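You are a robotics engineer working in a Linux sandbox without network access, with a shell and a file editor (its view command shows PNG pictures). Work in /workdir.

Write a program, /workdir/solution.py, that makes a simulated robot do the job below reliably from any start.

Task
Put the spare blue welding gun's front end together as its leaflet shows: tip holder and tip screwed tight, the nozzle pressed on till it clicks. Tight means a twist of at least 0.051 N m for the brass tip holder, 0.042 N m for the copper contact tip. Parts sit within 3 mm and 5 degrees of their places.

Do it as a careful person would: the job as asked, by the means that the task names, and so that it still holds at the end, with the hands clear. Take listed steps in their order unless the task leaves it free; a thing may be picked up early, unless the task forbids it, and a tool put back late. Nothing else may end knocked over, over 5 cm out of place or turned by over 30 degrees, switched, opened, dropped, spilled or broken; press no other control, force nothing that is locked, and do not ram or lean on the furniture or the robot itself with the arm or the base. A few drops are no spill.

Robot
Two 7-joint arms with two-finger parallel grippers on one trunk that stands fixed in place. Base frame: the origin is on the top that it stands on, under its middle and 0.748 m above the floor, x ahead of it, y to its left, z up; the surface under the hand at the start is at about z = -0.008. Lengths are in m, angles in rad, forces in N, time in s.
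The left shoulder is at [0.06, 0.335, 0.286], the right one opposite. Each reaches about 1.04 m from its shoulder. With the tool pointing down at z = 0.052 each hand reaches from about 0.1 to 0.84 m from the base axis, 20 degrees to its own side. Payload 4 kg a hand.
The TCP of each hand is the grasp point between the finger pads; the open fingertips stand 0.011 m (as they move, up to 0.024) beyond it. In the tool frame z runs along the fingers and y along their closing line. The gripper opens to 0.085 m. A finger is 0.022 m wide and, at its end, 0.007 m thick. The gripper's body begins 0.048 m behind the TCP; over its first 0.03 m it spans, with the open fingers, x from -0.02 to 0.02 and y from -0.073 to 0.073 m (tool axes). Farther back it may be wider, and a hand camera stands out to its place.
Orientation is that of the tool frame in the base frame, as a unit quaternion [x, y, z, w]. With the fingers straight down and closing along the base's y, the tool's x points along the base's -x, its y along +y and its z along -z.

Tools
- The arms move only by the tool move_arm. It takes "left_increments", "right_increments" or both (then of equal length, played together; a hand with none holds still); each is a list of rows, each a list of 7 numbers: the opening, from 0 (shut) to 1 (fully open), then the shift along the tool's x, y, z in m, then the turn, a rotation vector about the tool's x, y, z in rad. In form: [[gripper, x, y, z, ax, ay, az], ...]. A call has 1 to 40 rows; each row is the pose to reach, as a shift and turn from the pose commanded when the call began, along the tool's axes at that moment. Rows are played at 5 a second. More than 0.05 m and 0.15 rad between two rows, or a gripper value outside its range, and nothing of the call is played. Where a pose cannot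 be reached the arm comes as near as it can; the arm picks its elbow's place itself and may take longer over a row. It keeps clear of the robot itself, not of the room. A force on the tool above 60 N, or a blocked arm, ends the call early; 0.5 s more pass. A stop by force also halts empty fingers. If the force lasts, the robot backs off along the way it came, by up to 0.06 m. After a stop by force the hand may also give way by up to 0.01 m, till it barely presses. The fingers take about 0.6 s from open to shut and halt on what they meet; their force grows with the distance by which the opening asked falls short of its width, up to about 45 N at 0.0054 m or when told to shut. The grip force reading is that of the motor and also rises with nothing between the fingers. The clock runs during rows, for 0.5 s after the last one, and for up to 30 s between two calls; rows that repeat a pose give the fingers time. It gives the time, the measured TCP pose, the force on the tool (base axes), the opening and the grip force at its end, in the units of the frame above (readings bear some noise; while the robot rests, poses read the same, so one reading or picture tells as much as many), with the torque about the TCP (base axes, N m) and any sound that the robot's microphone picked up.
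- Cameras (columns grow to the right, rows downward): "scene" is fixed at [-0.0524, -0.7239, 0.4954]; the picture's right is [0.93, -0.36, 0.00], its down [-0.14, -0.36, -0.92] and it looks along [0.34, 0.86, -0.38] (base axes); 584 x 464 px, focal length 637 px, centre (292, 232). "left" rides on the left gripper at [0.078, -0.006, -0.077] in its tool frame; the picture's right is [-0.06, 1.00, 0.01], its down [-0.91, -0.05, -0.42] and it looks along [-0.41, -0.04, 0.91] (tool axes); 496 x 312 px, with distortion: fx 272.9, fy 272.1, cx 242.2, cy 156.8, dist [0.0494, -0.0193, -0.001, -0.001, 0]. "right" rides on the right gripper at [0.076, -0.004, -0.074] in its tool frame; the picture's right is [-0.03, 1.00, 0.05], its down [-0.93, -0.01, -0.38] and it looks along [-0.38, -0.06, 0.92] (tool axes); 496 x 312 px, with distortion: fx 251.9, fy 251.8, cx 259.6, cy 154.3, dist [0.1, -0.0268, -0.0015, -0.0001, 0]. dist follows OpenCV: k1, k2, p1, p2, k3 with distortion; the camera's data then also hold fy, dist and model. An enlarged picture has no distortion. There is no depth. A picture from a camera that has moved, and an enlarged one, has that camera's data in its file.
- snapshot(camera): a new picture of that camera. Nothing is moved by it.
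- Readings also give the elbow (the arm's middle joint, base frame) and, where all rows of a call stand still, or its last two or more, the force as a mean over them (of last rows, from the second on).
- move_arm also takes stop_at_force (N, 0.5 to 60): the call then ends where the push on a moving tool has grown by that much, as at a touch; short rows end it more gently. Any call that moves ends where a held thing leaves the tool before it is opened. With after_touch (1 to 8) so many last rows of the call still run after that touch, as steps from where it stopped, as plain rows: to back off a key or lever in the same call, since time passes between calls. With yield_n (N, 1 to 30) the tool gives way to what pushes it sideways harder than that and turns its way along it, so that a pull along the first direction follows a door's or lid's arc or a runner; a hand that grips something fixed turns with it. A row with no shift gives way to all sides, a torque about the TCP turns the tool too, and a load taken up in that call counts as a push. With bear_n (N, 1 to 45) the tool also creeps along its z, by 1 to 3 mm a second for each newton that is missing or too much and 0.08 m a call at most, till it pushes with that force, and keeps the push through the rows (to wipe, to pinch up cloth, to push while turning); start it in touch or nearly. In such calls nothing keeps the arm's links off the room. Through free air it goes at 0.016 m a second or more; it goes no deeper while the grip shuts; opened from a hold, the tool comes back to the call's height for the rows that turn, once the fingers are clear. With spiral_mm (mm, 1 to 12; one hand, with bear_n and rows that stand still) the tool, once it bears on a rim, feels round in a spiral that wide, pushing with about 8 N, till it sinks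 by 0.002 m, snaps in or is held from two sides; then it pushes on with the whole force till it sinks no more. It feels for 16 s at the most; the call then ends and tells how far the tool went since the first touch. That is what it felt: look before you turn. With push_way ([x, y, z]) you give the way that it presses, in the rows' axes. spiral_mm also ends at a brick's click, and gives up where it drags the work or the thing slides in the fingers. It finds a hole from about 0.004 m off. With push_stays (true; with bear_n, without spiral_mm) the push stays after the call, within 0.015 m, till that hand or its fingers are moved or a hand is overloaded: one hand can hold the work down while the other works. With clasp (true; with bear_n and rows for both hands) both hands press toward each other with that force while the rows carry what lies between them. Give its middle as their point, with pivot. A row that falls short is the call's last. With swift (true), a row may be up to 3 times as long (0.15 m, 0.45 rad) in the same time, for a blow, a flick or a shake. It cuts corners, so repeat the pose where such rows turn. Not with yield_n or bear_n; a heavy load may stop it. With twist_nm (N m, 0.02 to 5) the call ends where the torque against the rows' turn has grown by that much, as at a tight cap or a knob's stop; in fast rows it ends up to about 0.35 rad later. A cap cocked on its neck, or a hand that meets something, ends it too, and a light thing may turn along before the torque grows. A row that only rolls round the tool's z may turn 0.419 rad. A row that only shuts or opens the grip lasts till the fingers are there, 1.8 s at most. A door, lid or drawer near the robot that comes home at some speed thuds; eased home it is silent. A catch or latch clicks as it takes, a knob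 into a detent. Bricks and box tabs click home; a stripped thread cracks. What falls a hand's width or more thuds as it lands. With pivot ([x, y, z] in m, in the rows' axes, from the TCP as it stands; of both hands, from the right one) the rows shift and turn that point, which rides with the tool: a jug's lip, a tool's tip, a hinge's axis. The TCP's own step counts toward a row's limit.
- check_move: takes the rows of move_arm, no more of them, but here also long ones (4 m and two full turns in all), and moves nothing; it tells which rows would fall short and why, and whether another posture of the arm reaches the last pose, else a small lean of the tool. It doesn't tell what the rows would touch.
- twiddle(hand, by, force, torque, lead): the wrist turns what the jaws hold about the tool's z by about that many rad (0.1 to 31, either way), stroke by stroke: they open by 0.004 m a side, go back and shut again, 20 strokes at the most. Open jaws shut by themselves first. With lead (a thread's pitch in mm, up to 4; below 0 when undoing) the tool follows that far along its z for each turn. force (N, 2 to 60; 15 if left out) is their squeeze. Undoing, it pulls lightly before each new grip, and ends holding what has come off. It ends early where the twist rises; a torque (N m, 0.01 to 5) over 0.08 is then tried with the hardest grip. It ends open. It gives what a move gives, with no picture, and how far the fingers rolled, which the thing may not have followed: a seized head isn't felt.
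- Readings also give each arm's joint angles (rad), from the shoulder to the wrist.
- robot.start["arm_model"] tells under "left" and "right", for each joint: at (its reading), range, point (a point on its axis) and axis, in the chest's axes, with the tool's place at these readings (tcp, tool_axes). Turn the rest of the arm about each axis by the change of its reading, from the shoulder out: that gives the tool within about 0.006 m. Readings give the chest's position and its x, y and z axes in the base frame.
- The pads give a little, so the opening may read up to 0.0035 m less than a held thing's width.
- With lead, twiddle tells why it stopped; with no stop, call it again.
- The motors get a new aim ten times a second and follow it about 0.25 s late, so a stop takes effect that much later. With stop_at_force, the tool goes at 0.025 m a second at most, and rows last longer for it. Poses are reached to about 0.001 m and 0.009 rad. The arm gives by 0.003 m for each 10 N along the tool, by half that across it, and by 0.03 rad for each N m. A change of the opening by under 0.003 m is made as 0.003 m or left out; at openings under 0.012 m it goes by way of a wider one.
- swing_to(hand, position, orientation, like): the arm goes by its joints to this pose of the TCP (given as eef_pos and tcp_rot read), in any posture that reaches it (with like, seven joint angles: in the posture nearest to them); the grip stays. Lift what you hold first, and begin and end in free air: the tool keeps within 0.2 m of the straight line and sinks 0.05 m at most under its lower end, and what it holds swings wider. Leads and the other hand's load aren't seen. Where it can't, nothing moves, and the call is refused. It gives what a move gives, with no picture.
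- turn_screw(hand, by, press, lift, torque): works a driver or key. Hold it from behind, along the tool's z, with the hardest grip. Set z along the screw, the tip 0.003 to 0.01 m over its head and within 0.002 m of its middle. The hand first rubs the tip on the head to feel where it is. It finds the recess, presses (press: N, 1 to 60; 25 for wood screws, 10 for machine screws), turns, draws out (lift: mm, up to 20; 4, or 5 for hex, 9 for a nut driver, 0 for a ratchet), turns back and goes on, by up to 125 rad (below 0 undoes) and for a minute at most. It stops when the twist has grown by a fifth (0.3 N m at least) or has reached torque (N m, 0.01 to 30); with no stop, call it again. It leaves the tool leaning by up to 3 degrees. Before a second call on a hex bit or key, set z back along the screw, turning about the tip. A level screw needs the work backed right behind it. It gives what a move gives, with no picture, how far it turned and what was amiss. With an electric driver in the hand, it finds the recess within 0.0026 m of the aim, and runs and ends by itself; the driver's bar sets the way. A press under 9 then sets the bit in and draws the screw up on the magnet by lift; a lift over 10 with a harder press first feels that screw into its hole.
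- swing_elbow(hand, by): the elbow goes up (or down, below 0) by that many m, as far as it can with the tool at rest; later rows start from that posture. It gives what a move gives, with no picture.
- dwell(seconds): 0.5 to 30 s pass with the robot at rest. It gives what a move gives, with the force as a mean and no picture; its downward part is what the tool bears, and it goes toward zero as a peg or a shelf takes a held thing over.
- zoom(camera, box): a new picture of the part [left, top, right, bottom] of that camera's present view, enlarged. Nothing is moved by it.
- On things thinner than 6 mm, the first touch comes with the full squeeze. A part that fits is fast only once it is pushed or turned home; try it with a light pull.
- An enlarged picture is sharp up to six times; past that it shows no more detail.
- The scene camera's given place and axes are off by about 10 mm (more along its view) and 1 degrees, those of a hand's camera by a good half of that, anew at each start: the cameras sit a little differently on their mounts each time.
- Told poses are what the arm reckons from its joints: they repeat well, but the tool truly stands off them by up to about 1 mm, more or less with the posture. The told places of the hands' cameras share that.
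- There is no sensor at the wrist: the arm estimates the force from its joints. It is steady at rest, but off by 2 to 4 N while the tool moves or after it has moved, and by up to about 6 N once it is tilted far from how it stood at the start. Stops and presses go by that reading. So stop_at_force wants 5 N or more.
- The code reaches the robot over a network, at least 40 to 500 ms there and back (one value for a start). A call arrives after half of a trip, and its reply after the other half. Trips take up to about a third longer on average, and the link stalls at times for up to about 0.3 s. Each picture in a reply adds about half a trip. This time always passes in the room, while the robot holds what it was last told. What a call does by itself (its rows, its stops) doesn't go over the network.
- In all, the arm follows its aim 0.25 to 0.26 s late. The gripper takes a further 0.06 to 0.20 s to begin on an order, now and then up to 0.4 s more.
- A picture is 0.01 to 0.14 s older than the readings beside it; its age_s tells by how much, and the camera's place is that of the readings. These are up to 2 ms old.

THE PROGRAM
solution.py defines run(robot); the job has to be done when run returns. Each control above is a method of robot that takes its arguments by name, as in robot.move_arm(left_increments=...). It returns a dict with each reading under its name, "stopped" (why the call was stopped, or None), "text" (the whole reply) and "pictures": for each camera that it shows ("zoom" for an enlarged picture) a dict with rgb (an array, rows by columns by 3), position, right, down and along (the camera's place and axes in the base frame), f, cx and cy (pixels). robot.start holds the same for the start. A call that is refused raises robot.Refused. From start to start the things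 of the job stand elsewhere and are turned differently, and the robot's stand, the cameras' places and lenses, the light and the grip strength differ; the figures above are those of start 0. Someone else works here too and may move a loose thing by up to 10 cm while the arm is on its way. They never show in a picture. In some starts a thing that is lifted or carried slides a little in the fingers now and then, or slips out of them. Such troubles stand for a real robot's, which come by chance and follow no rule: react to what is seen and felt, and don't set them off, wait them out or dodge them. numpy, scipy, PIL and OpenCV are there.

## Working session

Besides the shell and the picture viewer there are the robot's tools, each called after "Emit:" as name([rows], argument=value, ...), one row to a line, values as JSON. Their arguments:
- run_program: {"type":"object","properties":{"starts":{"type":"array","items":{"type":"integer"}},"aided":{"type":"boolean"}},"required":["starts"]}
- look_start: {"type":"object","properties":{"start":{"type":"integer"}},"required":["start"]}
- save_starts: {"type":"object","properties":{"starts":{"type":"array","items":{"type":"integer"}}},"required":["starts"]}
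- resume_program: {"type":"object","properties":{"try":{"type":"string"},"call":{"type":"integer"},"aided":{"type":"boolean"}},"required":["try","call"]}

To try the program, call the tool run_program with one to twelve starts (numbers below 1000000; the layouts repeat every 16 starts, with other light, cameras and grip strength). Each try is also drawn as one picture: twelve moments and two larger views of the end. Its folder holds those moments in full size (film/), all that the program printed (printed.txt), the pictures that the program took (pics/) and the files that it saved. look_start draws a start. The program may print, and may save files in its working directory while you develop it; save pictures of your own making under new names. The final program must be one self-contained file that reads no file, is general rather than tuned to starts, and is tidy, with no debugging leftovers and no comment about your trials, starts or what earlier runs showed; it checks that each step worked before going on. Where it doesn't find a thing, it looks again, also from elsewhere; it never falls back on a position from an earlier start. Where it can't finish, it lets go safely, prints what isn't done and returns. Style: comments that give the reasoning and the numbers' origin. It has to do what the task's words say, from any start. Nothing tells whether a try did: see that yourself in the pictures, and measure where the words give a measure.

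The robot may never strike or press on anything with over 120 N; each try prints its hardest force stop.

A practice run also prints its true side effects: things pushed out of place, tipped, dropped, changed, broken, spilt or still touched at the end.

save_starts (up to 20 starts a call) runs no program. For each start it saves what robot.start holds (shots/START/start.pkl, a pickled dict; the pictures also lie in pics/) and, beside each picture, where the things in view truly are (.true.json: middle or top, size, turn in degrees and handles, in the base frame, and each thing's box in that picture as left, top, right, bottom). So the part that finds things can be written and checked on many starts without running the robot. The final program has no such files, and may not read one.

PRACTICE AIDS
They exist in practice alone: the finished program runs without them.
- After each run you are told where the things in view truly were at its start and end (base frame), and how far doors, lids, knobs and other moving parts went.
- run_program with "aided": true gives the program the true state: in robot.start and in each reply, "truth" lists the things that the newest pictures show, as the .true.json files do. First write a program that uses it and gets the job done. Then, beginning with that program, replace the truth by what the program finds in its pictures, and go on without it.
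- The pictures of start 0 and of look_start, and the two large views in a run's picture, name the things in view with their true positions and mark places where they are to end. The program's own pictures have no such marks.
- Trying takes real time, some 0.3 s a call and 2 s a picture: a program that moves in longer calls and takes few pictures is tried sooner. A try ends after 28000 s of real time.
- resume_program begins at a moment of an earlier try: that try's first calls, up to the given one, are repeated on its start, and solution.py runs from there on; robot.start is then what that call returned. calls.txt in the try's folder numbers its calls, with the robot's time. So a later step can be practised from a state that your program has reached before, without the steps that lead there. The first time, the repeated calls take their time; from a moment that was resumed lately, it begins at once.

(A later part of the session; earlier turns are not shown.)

View /workdir/tmp/scenes0.png

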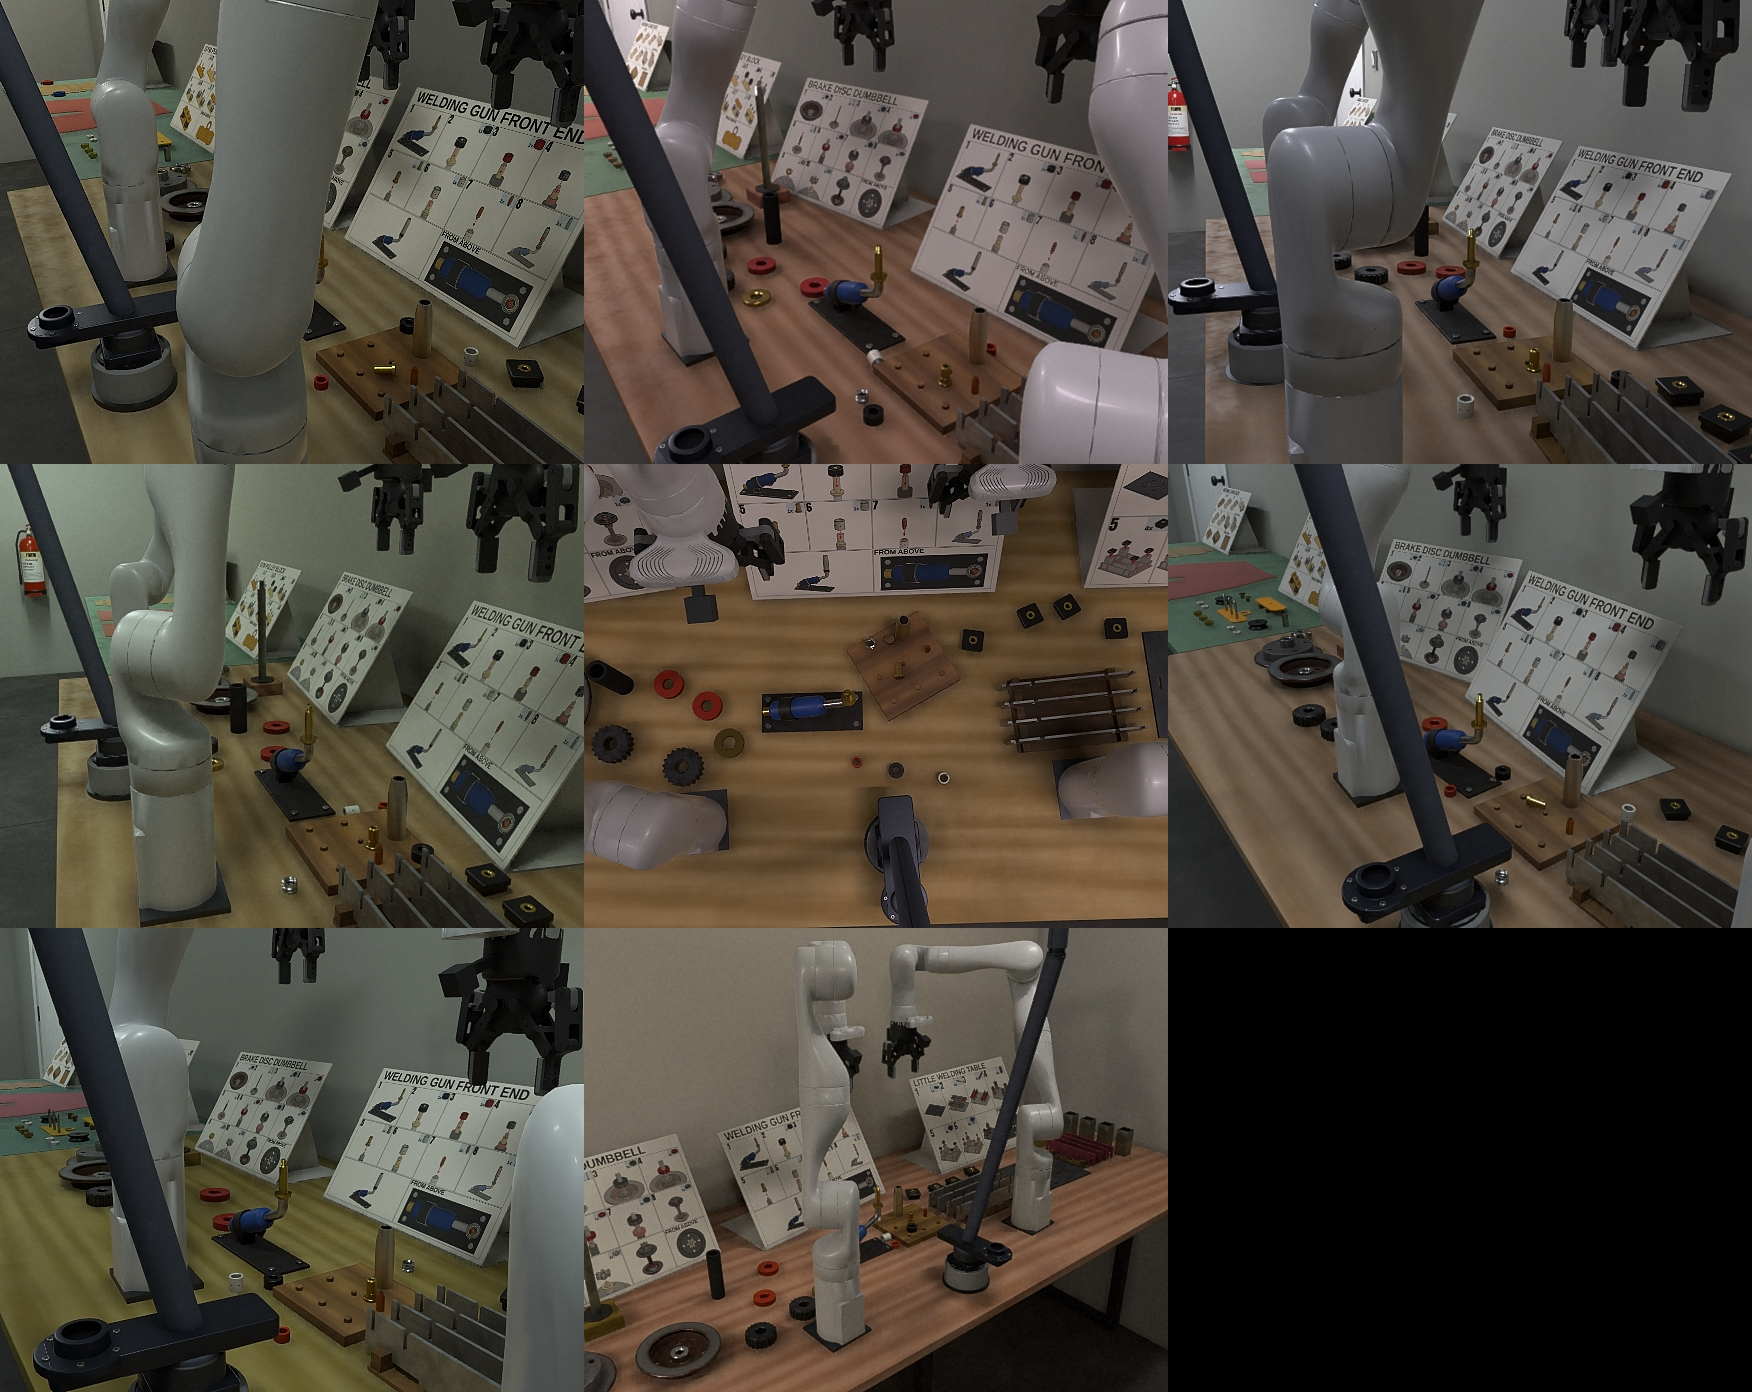

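```bash
cd /workdir && mkdir -p dev && cat > dev/lib0.py <<'E'
import numpy as np, cv2, pickle, json
from scipy.spatial.transform import Rotation as Rot
DOWN = np.array([[-1.,0,0],[0,1,0],[0,0,-1]])
def Rz(a): return Rot.from_rotvec([0,0,a]).as_matrix()
def Ry(a): return Rot.from_rotvec([0,a,0]).as_matrix()
def Rx(a): return Rot.from_rotvec([a,0,0]).as_matrix()
class Bot:
    def __init__(s, robot):
        s.r=robot; s.last=robot.start; s.g={h:min(1,robot.start[h+'_width']/0.085) for h in('left','right')}; s.n=0
    def pose(s,h):
        return np.array(s.last[h+'_eef_pos']), Rot.from_quat(s.last[h+'_tcp_rot']).as_matrix()
    def upd(s,o):
        if 'left_eef_pos' in o or 'right_eef_pos' in o: s.last={**s.last,**o}
        return o
    def go(s,h,p=None,R=None,g=None,step=0.04,astep=0.13,hold=0,**kw):
        p0,R0=s.pose(h)
        p=p0 if p is None else np.array(p,float); R=R0 if R is None else R
        if g is not None: s.g[h]=g
        d=R0.T@(p-p0); w=Rot.from_matrix(R0.T@R).as_rotvec()
        n=int(max(1,np.ceil(np.linalg.norm(d)/step),np.ceil(np.linalg.norm(w)/astep)))
        rows=[[s.g[h],*(d*k/n),*(w*k/n)] for k in range(1,n+1)]
        rows+= [rows[-1]]*hold
        rows=[[float(x) for x in r] for r in rows]
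        return s.upd(s.r.move_arm(**{h+'_increments':rows},**kw))
    def save(s,name,o):
        pickle.dump(o,open(f'{name}.pkl','wb'))
E
cat > dev/e1.py <<'E'
def run(robot):
    b=Bot(robot)
    print(json.dumps(robot.start.get('truth')))
    o=b.go('right',[0.40,0.0,0.33],Ry(-0.45)@DOWN)
    print(o['text']); print(o.keys(), o['pictures'].keys())
    o=robot.snapshot(camera='right'); print(o['text'], o.keys())
    for box in ([80,0,300,140],[240,0,460,140],[80,100,300,240],[240,100,460,240]):
        o=robot.zoom(camera='right',box=box); print(o['text'], {k:(v if k!='rgb' else v.shape) for k,v in o['pictures']['zoom'].items()})
    o=b.go('right',[0.25,-0.03,0.30],Ry(0.4)@DOWN)
    print(o['text'])
    print(json.dumps(o.get('truth')))
    o=robot.zoom(camera='right',box=[124,78,372,234])
E
cat dev/lib0.py dev/e1.py > solution.py
```

```text
(no output)
```

Emit:
run_program(starts=[4], aided=true)

```text
start 4: the program ran to its end; ended at 6 s after 8 calls; force stops 0; side effects: none; picture: runs/003_start4/film.png
truly, at the start (base frame, m): black heat shield middle [0.121, -0.01, 0.005], turned -160.0 degrees; red insulator middle [0.141, 0.055, 0.004], turned -94.0 degrees; nozzle spring middle [0.346, 0.014, 0.018], turned -98.0 degrees; white gas diffuser middle [0.1, -0.089, 0.008], turned 90.0 degrees; brass tip holder middle [0.293, -0.031, 0.019], turned 89.0 degrees; copper contact tip middle [0.327, -0.086, 0.02], turned -65.0 degrees; gas nozzle middle [0.36, -0.043, 0.051], turned 122.0 degrees; welding gun leaflet middle [0.543, -0.005, 0.138], turned -93.0 degrees; black leg insert middle [0.338, -0.168, 0.007], turned -103.0 degrees; black leg insert middle [0.375, -0.277, 0.007], turned -71.0 degrees; gun parts board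 middle [0.306, -0.041, 0.013], turned -65.0 degrees; black leg insert middle [0.386, -0.346, 0.007], turned -66.0 degrees; long steel rib middle [0.247, -0.318, 0.026], turned -89.0 degrees; long steel rib middle [0.215, -0.319, 0.026], turned -89.0 degrees; long steel rib middle [0.183, -0.319, 0.026], turned -89.0 degrees; hand guard middle [0.262, 0.31, 0.003], turned -93.0 degrees
truly, at the end (base frame, m): black heat shield middle [0.121, -0.01, 0.005], turned -160.0 degrees; red insulator middle [0.141, 0.055, 0.004], turned -94.0 degrees; nozzle spring middle [0.346, 0.014, 0.018], turned -98.0 degrees; white gas diffuser middle [0.1, -0.089, 0.008], turned 90.0 degrees; brass tip holder middle [0.293, -0.031, 0.019], turned 89.0 degrees; copper contact tip middle [0.327, -0.086, 0.02], turned -65.0 degrees; gas nozzle middle [0.36, -0.043, 0.051], turned 122.0 degrees; gun parts board middle [0.306, -0.041, 0.013], turned -65.0 degrees; black leg insert middle [0.338, -0.168, 0.007], turned -103.0 degrees; welding gun leaflet middle [0.543, -0.005, 0.138], turned -93.0 degrees; long steel rib middle [0.247, -0.318, 0.026], turned -89.0 degrees; long steel rib middle [0.215, -0.319, 0.026], turned -89.0 degrees; black leg insert middle [0.375, -0.277, 0.007], turned -71.0 degrees; long steel rib middle [0.183, -0.319, 0.026], turned -89.0 degrees; long steel rib middle [0.151, -0.32, 0.026], turned -89.0 degrees; long rib comb middle [0.199, -0.319, 0.009], turned -89.0 degrees
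: [5.585, -2.094]
chest position: [0.0001, -0.0001, 0.2858]
chest axes: [[1.0, 0.0, 0.0], [0.0, 1.0, 0.0], [0.0, 0.0, 1.0]]
[{"name": "black heat shield", "centre": [0.121, -0.01, 0.005], "size": [0.027, 0.025, 0.014], "yaw": -160.0, "tilt": 0, "foot_top_z": [-0.002, 0.012]}, {"name": "red insulator", "centre": [0.141, 0.055, 0.004], "size": [0.019, 0.018, 0.012], "yaw": -94.0, "tilt": 0, "foot_top_z": [-0.002, 0.01]}, {"name": "nozzle spring", "centre": [0.346, 0.014, 0.018], "size": [0.018, 0.017, 0.013], "yaw": -98.0, "tilt": 0, "foot_top_z": [0.012, 0.025]}, {"name": "white gas diffuser", "centre": [0.1, -0.089, 0.008], "size": [0.019, 0.018, 0.02], "yaw": 90.0, "tilt": 0, "foot_top_z": [-0.002, 0.017]}, {"name": "brass tip holder", "centre": [0.293, -0.031, 0.019], "size": [0.019, 0.018, 0.028], "yaw": 89.0, "tilt": 97, "foot_top_z": [0.009, 0.03]}, {"name": "copper contact tip", "centre": [0.327, -0.086, 0.02], "size": [0.01, 0.01, 0.031], "yaw": -65.0, "tilt": 0, "foot_top_z": [0.005, 0.035]}, {"name": "gas nozzle", "centre": [0.36, -0.043, 0.051], "size": [0.025, 0.025, 0.08], "yaw": 122.0, "tilt": 0, "foot_top_z": [0.012, 0.091]}, {"name": "gun parts board", "centre": [0.306, -0.041, 0.013], "size": [0.148, 0.148, 0.03], "yaw": -65.0, "tilt": 0, "foot_top_z": [-0.002, 0.027]}, {"name": "black leg insert", "centre": [0.338, -0.168, 0.007], "size": [0.037, 0.037, 0.019], "yaw": -103.0, "tilt": 0, "foot_top_z": [-0.002, 0.017]}, {"name": "welding gun leaflet", "centre": [0.543, -0.005, 0.138], "size": [0.444, 0.204, 0.28], "yaw": -93.0, "tilt": 0, "foot_top_z": [-0.002, 0.278]}, {"name": "long steel rib", "centre": [0.247, -0.318, 0.026], "size": [0.233, 0.004, 0.043], "yaw": -89.0, "tilt": 0, "foot_top_z": [0.005, 0.048]}, {"name": "long steel rib", "centre": [0.215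, -0.319, 0.026], "size": [0.233, 0.004, 0.043], "yaw": -89.0, "tilt": 0, "foot_top_z": [0.005, 0.048]}, {"name": "black leg insert", "centre": [0.375, -0.277, 0.007], "size": [0.037, 0.037, 0.019], "yaw": -71.0, "tilt": 0, "foot_top_z": [-0.002, 0.017]}, {"name": "long steel rib", "centre": [0.183, -0.319, 0.026], "size": [0.233, 0.004, 0.043], "yaw": -89.0, "tilt": 0, "foot_top_z": [0.005, 0.048]}, {"name": "long steel rib", "centre": [0.151, -0.32, 0.026], "size": [0.233, 0.004, 0.043], "yaw": -89.0, "tilt": 0, "foot_top_z": [0.005, 0.048]}, {"name": "long rib comb", "centre": [0.199, -0.319, 0.009], "size": [0.192, 0.13, 0.023], "yaw": -89.0, "tilt": 0, "foot_top_z": [-0.002, 0.02]}]
```

```bash
cd /workdir && ls -R runs/003_start4 && cut -c1-600 runs/003_start4/printed.txt && cat runs/003_start4/calls.txt | cut -c1-300
```

```text
runs/003_start4:
calls.txt
film
film.png
pics
printed.txt
solution.py

runs/003_start4/film:
00_0s.png
01_0s.png
02_0s.png
03_6s.png
04_6s.png
05_6s.png
06_6s.png
07_6s.png
08_6s.png
09_6s.png
10_6s.png
11_6s.png

runs/003_start4/pics:
000_left.json
000_left.png
000_right.json
000_right.png
000_scene.json
000_scene.png
002_right.json
002_right.png
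003_zoom.json
003_zoom.png
004_zoom.json
004_zoom.png
005_zoom.json
005_zoom.png
006_zoom.json
006_zoom.png
009_zoom.json
009_zoom.png
[{"name": "black heat shield", "centre": [0.121, -0.01, 0.005], "size": [0.027, 0.025, 0.014], "yaw": -160.0, "tilt": 0, "foot_top_z": [-0.002, 0.012]}, {"name": "red insulator", "centre": [0.141, 0.055, 0.004], "size": [0.019, 0.018, 0.012], "yaw": -94.0, "tilt": 0, "foot_top_z": [-0.002, 0.01]}, {"name": "nozzle spring", "centre": [0.346, 0.014, 0.018], "size": [0.018, 0.017, 0.013], "yaw": -98.0, "tilt": 0, "foot_top_z": [0.012, 0.025]}, {"name": "white gas diffuser", "centre": [0.1, -0.089, 0.008], "size": [0.019, 0.018, 0.02], "yaw": 90.0, "tilt": 0, "foot_top_z": [-0.002, 0.017]}, {"name
time: 1.5
left_eef_pos: [0.3311, 0.179, 0.3957]
left_tcp_rot: [0.0, 1.0, 0.0, 0.0]
left_force: [0.0, 0.1, 0.0]
left_moment: [-0.01, 0.01, 0.0]
left_width: 0.0853
left_gripper_force: 0.1
left_joint angles: [0.4, -0.007, -0.103, 1.583, 0.0, 1.566, 2.639]
left_elbow: [0.059, 0.3359, 0.7071]
right_eef_pos: [0.4002, 0.0004, 0.3302]
right_tcp_rot: [0.002, 0.975, -0.001, 0.223]
right_force: [-0.5, -0.9, 0.3]
right_moment: [0.03, -0.03, 0.16]
right_width: 0.0853
right_gripper_force: 0.0
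right_joint angles: [0.483, 0.279, -0.689, 1.625, 0.641, 1.175, 1.784]
right_elbow: [0.1631, -0.284, 0.6909]
right joints allow a turn about the tool's z of: [5.061, -1.745]
chest position: [0.0001, -0.0001, 0.2858]
chest axes: [[1.0, 0.0, 0.0], [0.0, 1.0, 0.0], [0.0, 0.0, 1.0]]
dict_keys(['stopped', 'text', 'time', 'left_eef_pos', 'left_tcp_rot', 'left_force', 'left_moment', 'left_width', 'left_gripper_force', 'left_joint angles', 'left_elbow', 'right_eef_pos', 'right_tcp_rot', 'right_force', 'right_moment', 'right_width', 'right_gripper_force', 'right_joint angles', 'right_elbow', "right joints allow a turn about the tool's z of", 'chest position', 'chest axes', 'truth', 'pictures']) dict_keys([])
taken dict_keys(['stopped', 'text', 'taken', 'truth', 'pictures'])
2.27 times; it has an f, cx and cy of its own {'position': array([ 0.2934, -0.0005,  0.361 ]), 'right': array([ 0.0187,  0.9988, -0.0445]), 'down': array([0.6019, 0.0243, 0.7981]), 'along': array([ 0.7983, -0.0417, -0.6007]), 'f': 531.9, 'cx': 352.7, 'cy': 336.0, 'age_s': 0.105, 'rgb': (312, 496, 3)}
2.27 times; it has an f, cx and cy of its own {'position': array([ 0.2934, -0.0006,  0.361 ]), 'right': array([ 0.0188,  0.9988, -0.0446]), 'down': array([0.6021, 0.0243, 0.798 ]), 'along': array([ 0.7982, -0.0418, -0.6009]), 'f': 530.7, 'cx': 1.3, 'cy': 335.7, 'age_s': 0.104, 'rgb': (312, 496, 3)}
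2.24 times; it has an f, cx and cy of its own {'position': array([ 0.2934, -0.0006,  0.361 ]), 'right': array([ 0.0188,  0.9988, -0.0446]), 'down': array([0.6021, 0.0243, 0.798 ]), 'along': array([ 0.7982, -0.0419, -0.6009]), 'f': 526.0, 'cx': 351.5, 'cy': 113.9, 'age_s': 0.103, 'rgb': (312, 496, 3)}
2.24 times; it has an f, cx and cy of its own {'position': array([ 0.2935, -0.0006,  0.361 ]), 'right': array([ 0.0188,  0.9988, -0.0446]), 'down': array([0.6021, 0.0243, 0.798 ]), 'along': array([ 0.7982, -0.0419, -0.6009]), 'f': 525.1, 'cx': 4.0, 'cy': 113.8, 'age_s': 0.099, 'rgb': (312, 496, 3)}
time: 5.7
left_eef_pos: [0.331, 0.1791, 0.3958]
left_tcp_rot: [0.0, 1.0, 0.0, 0.001]
left_force: [0.0, 0.0, 0.1]
left_moment: [0.02, 0.0, 0.01]
left_width: 0.0853
left_gripper_force: 0.0
left_joint angles: [0.4, -0.009, -0.103, 1.583, -0.002, 1.566, 2.639]
left_elbow: [0.0578, 0.3369, 0.707]
right_eef_pos: [0.2502, -0.0306, 0.3001]
right_tcp_rot: [-0.002, 0.981, 0.001, -0.196]
right_force: [-0.1, 0.0, 0.0]
right_moment: [-0.14, -0.07, -0.12]
right_width: 0.0853
right_gripper_force: 0.1
right_joint angles: [0.208, 0.436, -0.827, 1.555, -0.017, 1.494, 2.129]
right_elbow: [0.2319, -0.301, 0.669]
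right joints allow a turn about the tool's z of: [5.585, -2.094]
chest position: [0.0001, -0.0001, 0.2858]
chest axes: [[1.0, 0.0, 0.0], [0.0, 1.0, 0.0], [0.0, 0.0, 1.0]]
[{"name": "black heat shield", "centre": [0.121, -0.01, 0.005], "size": [0.027, 0.025, 0.014], "yaw": -160.0, "tilt": 0, "foot_top_z": [-0.002, 0.012]}, {"name": "red insulator", "centre": [0.141, 0.055, 0.004], "size": [0.019, 0.018, 0.012], "yaw": -94.0, "tilt": 0, "foot_top_z": [-0.002, 0.01]}, {"name": "nozzle spring", "centre": [0.346, 0.014, 0.018], "size": [0.018, 0.017, 0.013], "yaw": -98.0, "tilt": 0, "foot_top_z": [0.012, 0.025]}, {"name": "white gas diffuser", "centre": [0.1, -0.089, 0.008], "size": [0.019, 0.018, 0.02], "yaw": 90.0, "tilt": 0, "foot_top_z": [-0.002, 0.017]}, {"name
1 1.5 s move_arm
2 1.8 s snapshot
3 2.2 s zoom
4 2.6 s zoom
5 3.0 s zoom
6 3.4 s zoom
7 5.7 s move_arm
8 6.0 s zoom
```

View /workdir/runs/003_start4/film.png

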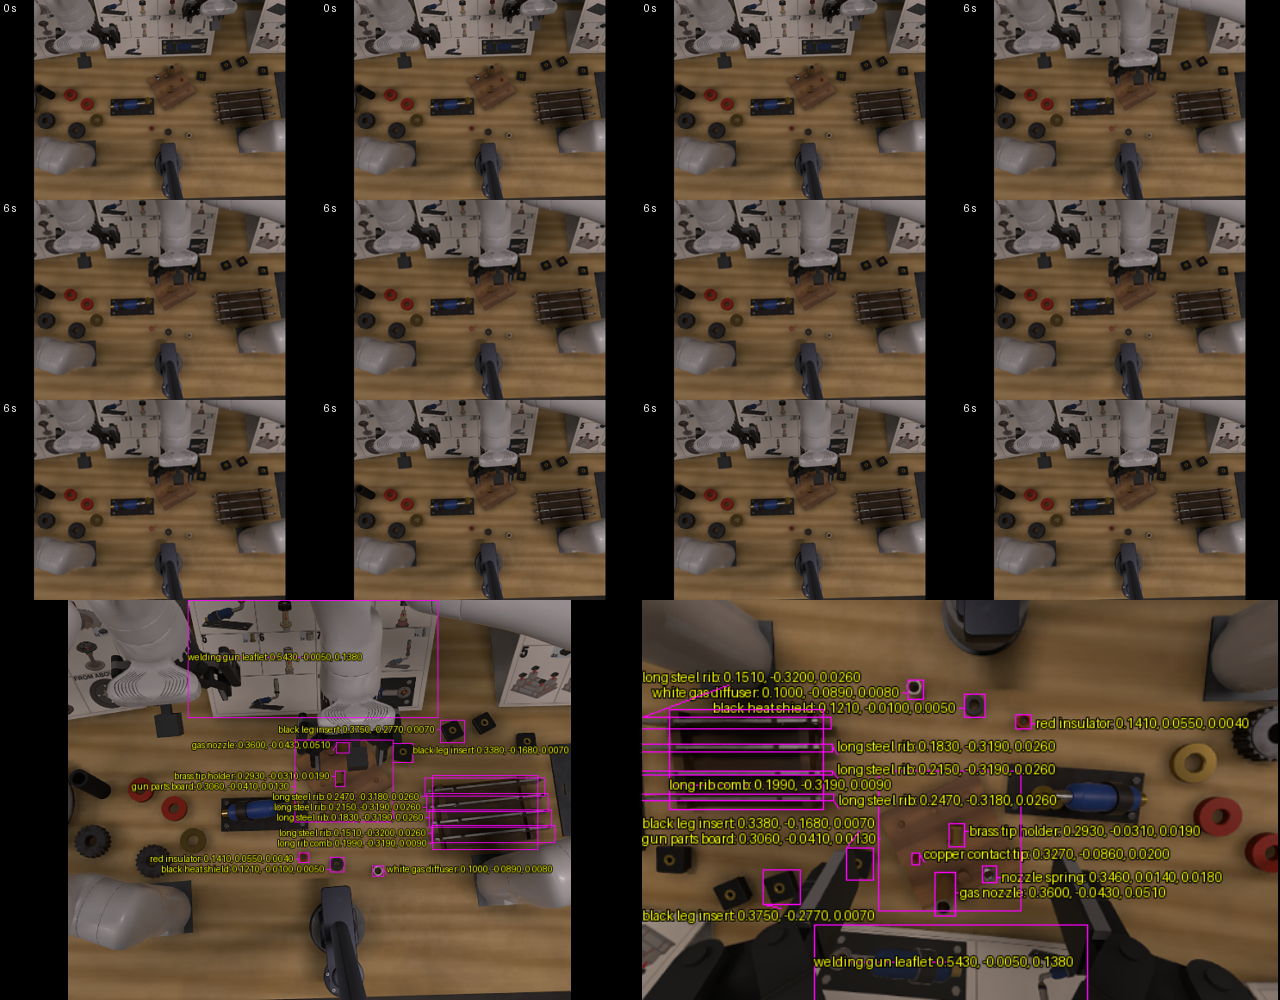

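```bash
cd /workdir && cat > dev/mont.py <<'E'
import sys,numpy as np
from PIL import Image, ImageDraw
# usage: mont.py out cols scale rot files...
out,cols,sc,rot=sys.argv[1],int(sys.argv[2]),float(sys.argv[3]),int(sys.argv[4])
ims=[]
for f in sys.argv[5:]:
    im=Image.open(f).convert('RGB').rotate(rot,expand=True)
    im=im.resize((int(im.width*sc),int(im.height*sc)),Image.LANCZOS)
    ImageDraw.Draw(im).text((2,2),f.split('/')[-1],fill=(255,255,0)); ims.append(im)
w=max(i.width for i in ims);h=max(i.height for i in ims)
M=Image.new('RGB',(w*cols,h*((len(ims)+cols-1)//cols)))
for k,i in enumerate(ims): M.paste(i,((k%cols)*w,(k//cols)*h))
M.save(out)
E
P=runs/003_start4/pics; python3 dev/mont.py tmp/a.png 2 1.4 180 $P/006_zoom.png $P/005_zoom.png $P/004_zoom.png $P/003_zoom.png $P/002_right.png $P/009_zoom.png
```

```text
(no output)
```

View /workdir/tmp/a.png

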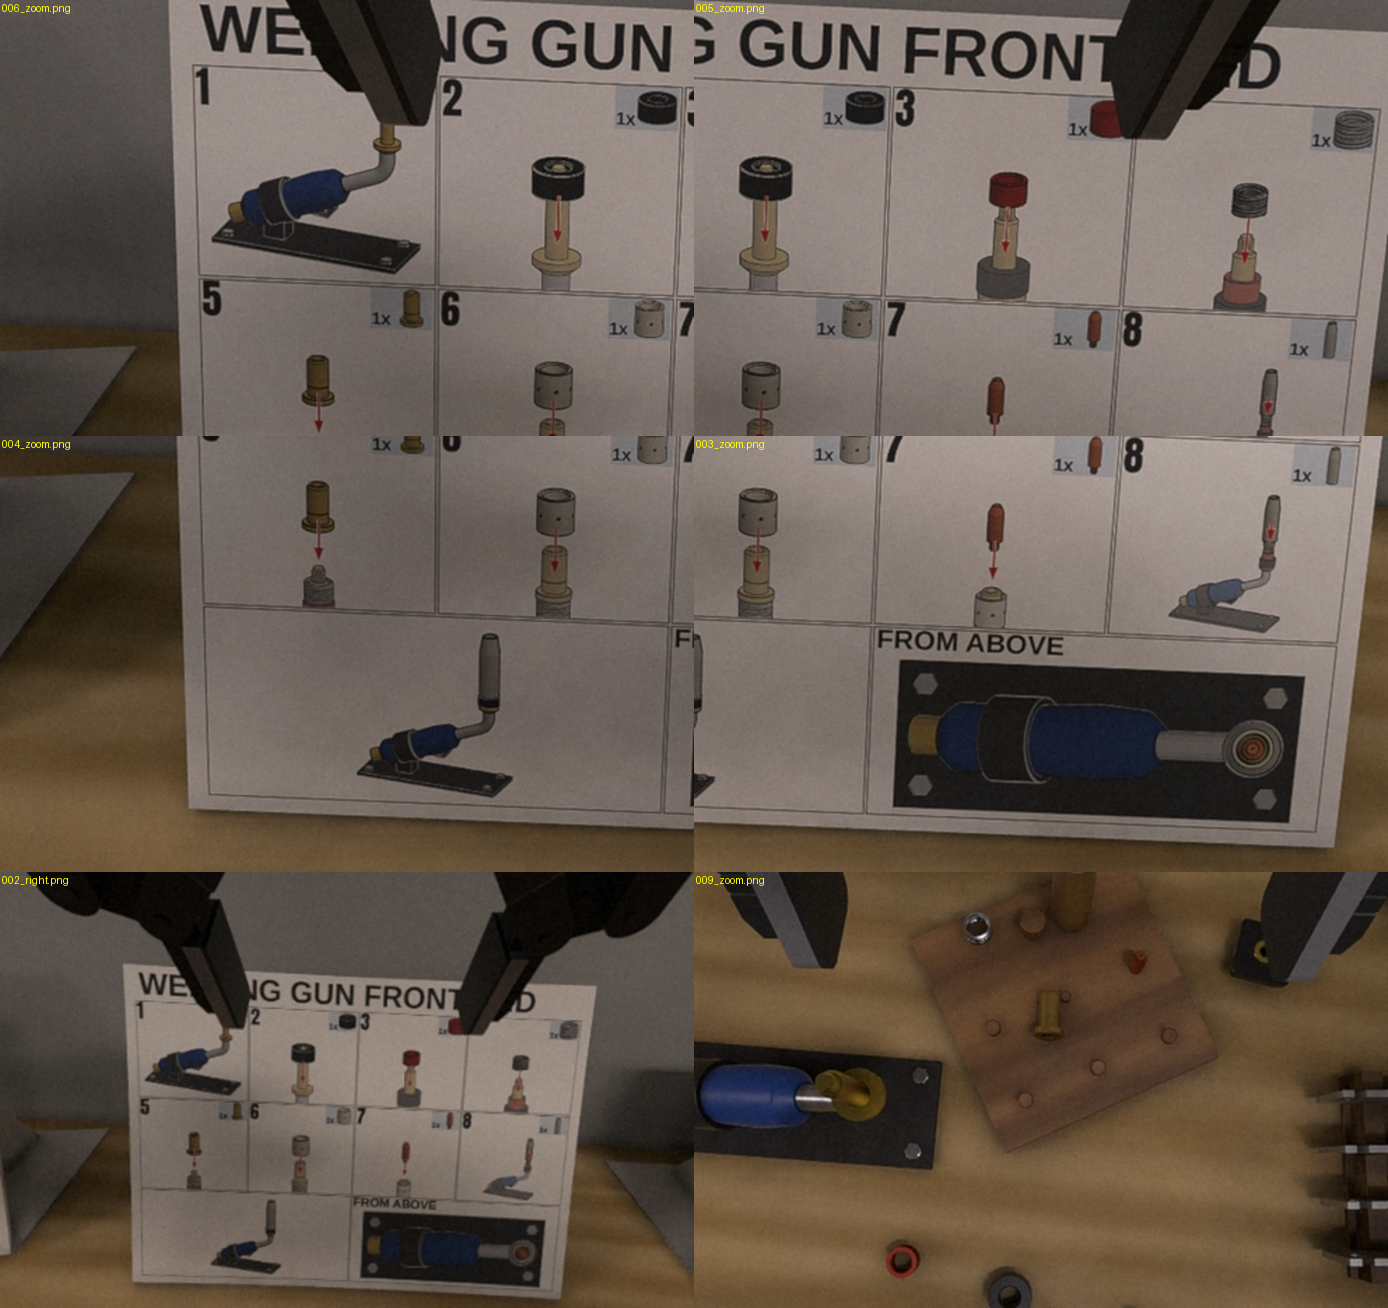

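```bash
cd /workdir && cat > dev/e2.py <<'E'
CAM={}
def cam_in_tool(b,h,pic):
    p,R=b.pose(h)
    Rc=np.c_[pic['right'],pic['down'],pic['along']]
    u,_,vt=np.linalg.svd(Rc);Rc=u@vt
    return R.T@(pic['position']-p), R.T@Rc
def proj(pic,X):
    d=np.array(X)-pic['position']; z=d@pic['along']
    return pic['cx']+pic['f']*(d@pic['right'])/z, pic['cy']+pic['f']*(d@pic['down'])/z
def look(b,h,X,R,dist,zooms,off=0.0):
    t,Rc,pic0=CAM[h]
    ray=Rc@np.array([0,-0.2,1.]); ray/=np.linalg.norm(ray)
    p=np.array(X)-R@(t+ray*dist)
    print('tcp',p.round(3))
    o=b.go(h,p,R,hold=2)
    if o['stopped']: print(o['stopped'])
    p,R=b.pose(h)
    d=Rc.T@(R.T@(np.array(X)-p)-t)
    u,v=pic0['cx']+pic0['f']*d[0]/d[2],pic0['cy']+pic0['f']*d[1]/d[2]
    for z in zooms:
        w,hh=248/z,156/z
        v1=np.clip(v,hh,312-hh)
        o=b.r.zoom(camera=h,box=[float(u-w),float(v1-hh),float(u+w),float(v1+hh)])
        b.n+=1; b.save(f'v{b.n:02d}',dict(pic=o['pictures']['zoom'],pose=b.pose(h)))
def run(robot):
    b=Bot(robot)
    for h in('left','right'):
        CAM[h]=(*cam_in_tool(b,h,robot.start['pictures'][h]),robot.start['pictures'][h]); print(CAM[h][:2])
    h='right'
    b.go('left',[0.3,0.4,0.35],DOWN)
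    b.go(h,[0.3,-0.1,0.3],DOWN)
    N=[0.24,0.065,0.12]
    look(b,h,N,Rz(1.57)@Ry(-0.7)@DOWN,0.2,[2,4])
    b.go(h,[0.25,-0.05,0.25],DOWN)
    look(b,h,[0.293,-0.031,0.019],Ry(0.2)@DOWN,0.22,[6])
    look(b,h,[0.36,-0.043,0.051],Ry(-0.3)@DOWN,0.2,[3])
    look(b,h,[0.327,-0.086,0.02],Ry(-0.3)@DOWN,0.2,[6])
    look(b,h,[0.346,0.014,0.018],Rz(0.5)@Ry(-0.3)@DOWN,0.22,[6])
    b.go(h,[0.25,-0.05,0.25],DOWN)
    b.go(h,[0.15,-0.1,0.25],Rz(1.57)@DOWN)
    look(b,h,[0.121,-0.01,0.005],Rz(1.9)@Ry(-0.4)@DOWN,0.18,[6])
    look(b,h,[0.141,0.055,0.004],Rz(1.6)@Ry(-0.4)@DOWN,0.18,[6])
    look(b,h,[0.1,-0.089,0.008],Rz(2.5)@Ry(-0.4)@DOWN,0.18,[6])
E
cat dev/lib0.py dev/e2.py > solution.py
```

```text
(no output)
```

Emit:
run_program(starts=[4])

```text
start 4: the program ran to its end; ended at 38 s after 22 calls; force stops 0; side effects: none; picture: runs/004_start4/film.png
truly, at the start (base frame, m): black heat shield middle [0.121, -0.01, 0.005], turned -160.0 degrees; red insulator middle [0.141, 0.055, 0.004], turned -94.0 degrees; nozzle spring middle [0.346, 0.014, 0.018], turned -98.0 degrees; white gas diffuser middle [0.1, -0.089, 0.008], turned 90.0 degrees; brass tip holder middle [0.293, -0.031, 0.019], turned 89.0 degrees; copper contact tip middle [0.327, -0.086, 0.02], turned -65.0 degrees; gas nozzle middle [0.36, -0.043, 0.051], turned 122.0 degrees; welding gun leaflet middle [0.543, -0.005, 0.138], turned -93.0 degrees; black leg insert middle [0.338, -0.168, 0.007], turned -103.0 degrees; black leg insert middle [0.375, -0.277, 0.007], turned -71.0 degrees; gun parts board middle [0.306, -0.041, 0.013], turned -65.0 degrees; black leg insert middle [0.386, -0.346, 0.007], turned -66.0 degrees; long steel rib middle [0.247, -0.318, 0.026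], turned -89.0 degrees; long steel rib middle [0.215, -0.319, 0.026], turned -89.0 degrees; long steel rib middle [0.183, -0.319, 0.026], turned -89.0 degrees; hand guard middle [0.262, 0.31, 0.003], turned -93.0 degrees
truly, at the end (base frame, m): black heat shield middle [0.121, -0.01, 0.005], turned -160.0 degrees; red insulator middle [0.141, 0.055, 0.004], turned -94.0 degrees; nozzle spring middle [0.346, 0.014, 0.018], turned -98.0 degrees; white gas diffuser middle [0.1, -0.089, 0.008], turned 90.0 degrees; brass tip holder middle [0.293, -0.031, 0.019], turned 89.0 degrees; copper contact tip middle [0.327, -0.086, 0.02], turned -65.0 degrees; gas nozzle middle [0.36, -0.043, 0.051], turned 122.0 degrees; gun parts board middle [0.306, -0.041, 0.013], turned -65.0 degrees; long steel rib middle [0.151, -0.32, 0.026], turned -89.0 degrees; long steel rib middle [0.183, -0.319, 0.026], turned -89.0 degrees; long steel rib middle [0.215, -0.319, 0.026], turned -89.0 degrees; long rib comb middle [0.199, -0.319, 0.009], turned -89.0 degrees; black leg insert middle [0.338, -0.168, 0.007], turned -103.0 degrees; long steel rib middle [0.247, -0.318, 0.026], turned -89.0 degrees; dumbbell grip middle [0.314, 0.458, 0.052], turned -99.0 degrees; black leg insert middle [0.375, -0.277, 0.007], turned -71.0 degrees
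(array([ 0.0782,  0.0015, -0.0764]), array([[ 0.11099271, -0.86800481, -0.48399201],
       [ 0.99381566,  0.09531115,  0.05697564],
       [-0.0033253 , -0.48732272,  0.87321562]]))
(array([ 0.0827    , -0.0015488 , -0.07439705]), array([[ 0.00524278, -0.88878297, -0.45829832],
       [ 0.99882377,  0.0267466 , -0.04044375],
       [ 0.04820363, -0.45754722,  0.88787778]]))
tcp [0.229 0.01  0.228]
tcp [ 0.342 -0.02   0.149]
tcp [ 0.352 -0.032  0.172]
tcp [ 0.319 -0.075  0.141]
tcp [0.324 0.015 0.155]
tcp [ 0.114 -0.02   0.109]
tcp [0.132 0.047 0.108]
tcp [ 0.1   -0.101  0.112]
```

Emit:
save_starts(starts=[16,17,20,36,1004,99999])

```text
shots/16: start.pkl, pics/000_scene.true.json, pics/000_right.true.json, pics/000_left.true.json
shots/17: start.pkl, pics/000_scene.true.json, pics/000_right.true.json, pics/000_left.true.json
shots/20: start.pkl, pics/000_scene.true.json, pics/000_right.true.json, pics/000_left.true.json
shots/36: start.pkl, pics/000_scene.true.json, pics/000_right.true.json, pics/000_left.true.json
shots/1004: start.pkl, pics/000_scene.true.json, pics/000_right.true.json, pics/000_left.true.json
shots/99999: start.pkl, pics/000_scene.true.json, pics/000_right.true.json, pics/000_left.true.json
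```

```bash
cd /workdir && ls runs/004_start4 . && P=runs/004_start4/pics; python3 dev/mont.py tmp/a.png 3 1.2 180 $P/*zoom.png; cat > tmp/m2.py <<'E'
import pickle,json,sys
for s in sys.argv[1:]:
    d=pickle.load(open(f'shots/{s}/start.pkl','rb'))
    th={}
    for c in ['scene','left','right']:
        for t in json.load(open(f'shots/{s}/pics/000_{c}.true.json'))['things']:
            th[(t['name'],tuple(t['centre']))]=t
    print('---',s,d['left_eef_pos'],d['right_eef_pos'],d['pictures']['scene']['position'],[(d['pictures'][c]['f'],d['pictures'][c]['rgb'].shape) for c in ('left','right','scene')])
    for k,t in sorted(th.items()):
        if any(w in t['name'] for w in ['holder','gas ']):
            print('  ',t['name'],t['centre'],t['size'],t['yaw'],t['tilt'],t['foot_top_z'])
E
python3 tmp/m2.py 0 16 4 20 36 1004 99999
```

```text
.:
dev
pics
runs
shots
solution.py
start0
tmp

runs/004_start4:
calls.txt
film
film.png
pics
printed.txt
solution.py
v01.pkl
v02.pkl
v03.pkl
v04.pkl
v05.pkl
v06.pkl
v07.pkl
v08.pkl
v09.pkl
--- 0 [0.4297, 0.1635, 0.3346] [0.4147, -0.1994, 0.3584] [-0.0524 -0.7239  0.4954] [(272.9, (312, 496, 3)), (251.9, (312, 496, 3)), (637.4, (464, 584, 3))]
   brass tip holder [0.303, -0.12, 0.014] [0.019, 0.018, 0.028] 37.0 97 [0.0, 0.027]
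   gas nozzle [0.372, -0.098, 0.046] [0.025, 0.025, 0.08] 149.0 0 [0.006, 0.086]
   white gas diffuser [0.432, -0.125, 0.002] [0.019, 0.018, 0.02] -10.0 0 [-0.008, 0.012]
--- 16 [0.4268, 0.1716, 0.3334] [0.4947, -0.2256, 0.3133] [ 0.0018 -0.7981  0.4021] [(223.3, (312, 496, 3)), (232.2, (312, 496, 3)), (581.8, (464, 584, 3))]
   brass tip holder [0.303, -0.12, 0.014] [0.019, 0.018, 0.028] 37.0 97 [0.0, 0.027]
   gas nozzle [0.372, -0.098, 0.046] [0.025, 0.025, 0.08] 149.0 0 [0.006, 0.086]
   white gas diffuser [0.432, -0.125, 0.002] [0.019, 0.018, 0.02] -10.0 0 [-0.008, 0.012]
--- 4 [0.331, 0.1791, 0.3958] [0.4364, -0.1442, 0.3089] [0.0438 0.0388 1.0189] [(258.2, (312, 496, 3)), (234.3, (312, 496, 3)), (593.6, (464, 584, 3))]
   brass tip holder [0.293, -0.031, 0.019] [0.019, 0.018, 0.028] 89.0 97 [0.009, 0.03]
   gas nozzle [0.36, -0.043, 0.051] [0.025, 0.025, 0.08] 122.0 0 [0.012, 0.091]
   white gas diffuser [0.1, -0.089, 0.008] [0.019, 0.018, 0.02] 90.0 0 [-0.002, 0.017]
--- 20 [0.3256, 0.1889, 0.4094] [0.3473, -0.1433, 0.3942] [-0.0498 -0.02    1.0007] [(238.7, (312, 496, 3)), (257.0, (312, 496, 3)), (637.4, (464, 584, 3))]
   brass tip holder [0.293, -0.032, 0.019] [0.019, 0.018, 0.028] 89.0 97 [0.009, 0.03]
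   gas nozzle [0.36, -0.043, 0.051] [0.025, 0.025, 0.08] 122.0 0 [0.012, 0.091]
   white gas diffuser [0.1, -0.089, 0.008] [0.019, 0.018, 0.02] 90.0 0 [-0.002, 0.017]
--- 36 [0.4129, 0.2018, 0.313] [0.438, -0.1408, 0.316] [0.0491 0.0499 1.0192] [(238.4, (312, 496, 3)), (220.2, (312, 496, 3)), (581.9, (464, 584, 3))]
   brass tip holder [0.293, -0.031, 0.019] [0.019, 0.018, 0.028] 89.0 97 [0.009, 0.03]
   gas nozzle [0.36, -0.043, 0.051] [0.025, 0.025, 0.08] 122.0 0 [0.012, 0.091]
   white gas diffuser [0.1, -0.089, 0.008] [0.019, 0.018, 0.02] 90.0 0 [-0.002, 0.017]
--- 1004 [0.4469, 0.11, 0.3317] [0.3486, -0.1414, 0.4232] [ 0.0414 -0.6605  0.4837] [(229.5, (312, 496, 3)), (253.4, (312, 496, 3)), (581.5, (464, 584, 3))]
   brass tip holder [0.244, -0.057, 0.03] [0.02, 0.019, 0.03] -108.0 0 [0.015, 0.045]
   gas nozzle [0.279, -0.066, 0.058] [0.027, 0.027, 0.087] -158.0 0 [0.015, 0.102]
   white gas diffuser [0.279, 0.012, 0.026] [0.021, 0.02, 0.022] -3.0 0 [0.015, 0.036]
--- 99999 [0.4586, 0.0323, 0.3825] [0.3414, -0.3081, 0.3701] [ 0.0152 -0.2224  1.0139] [(263.8, (312, 496, 3)), (262.5, (312, 496, 3)), (517.6, (464, 584, 3))]
   brass tip holder [0.269, -0.186, 0.028] [0.02, 0.019, 0.029] -110.0 0 [0.014, 0.043]
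   gas nozzle [0.321, -0.175, 0.056] [0.026, 0.026, 0.085] 171.0 0 [0.014, 0.098]
   white gas diffuser [0.13, -0.198, 0.009] [0.02, 0.019, 0.021] 11.0 0 [-0.001, 0.02]
```

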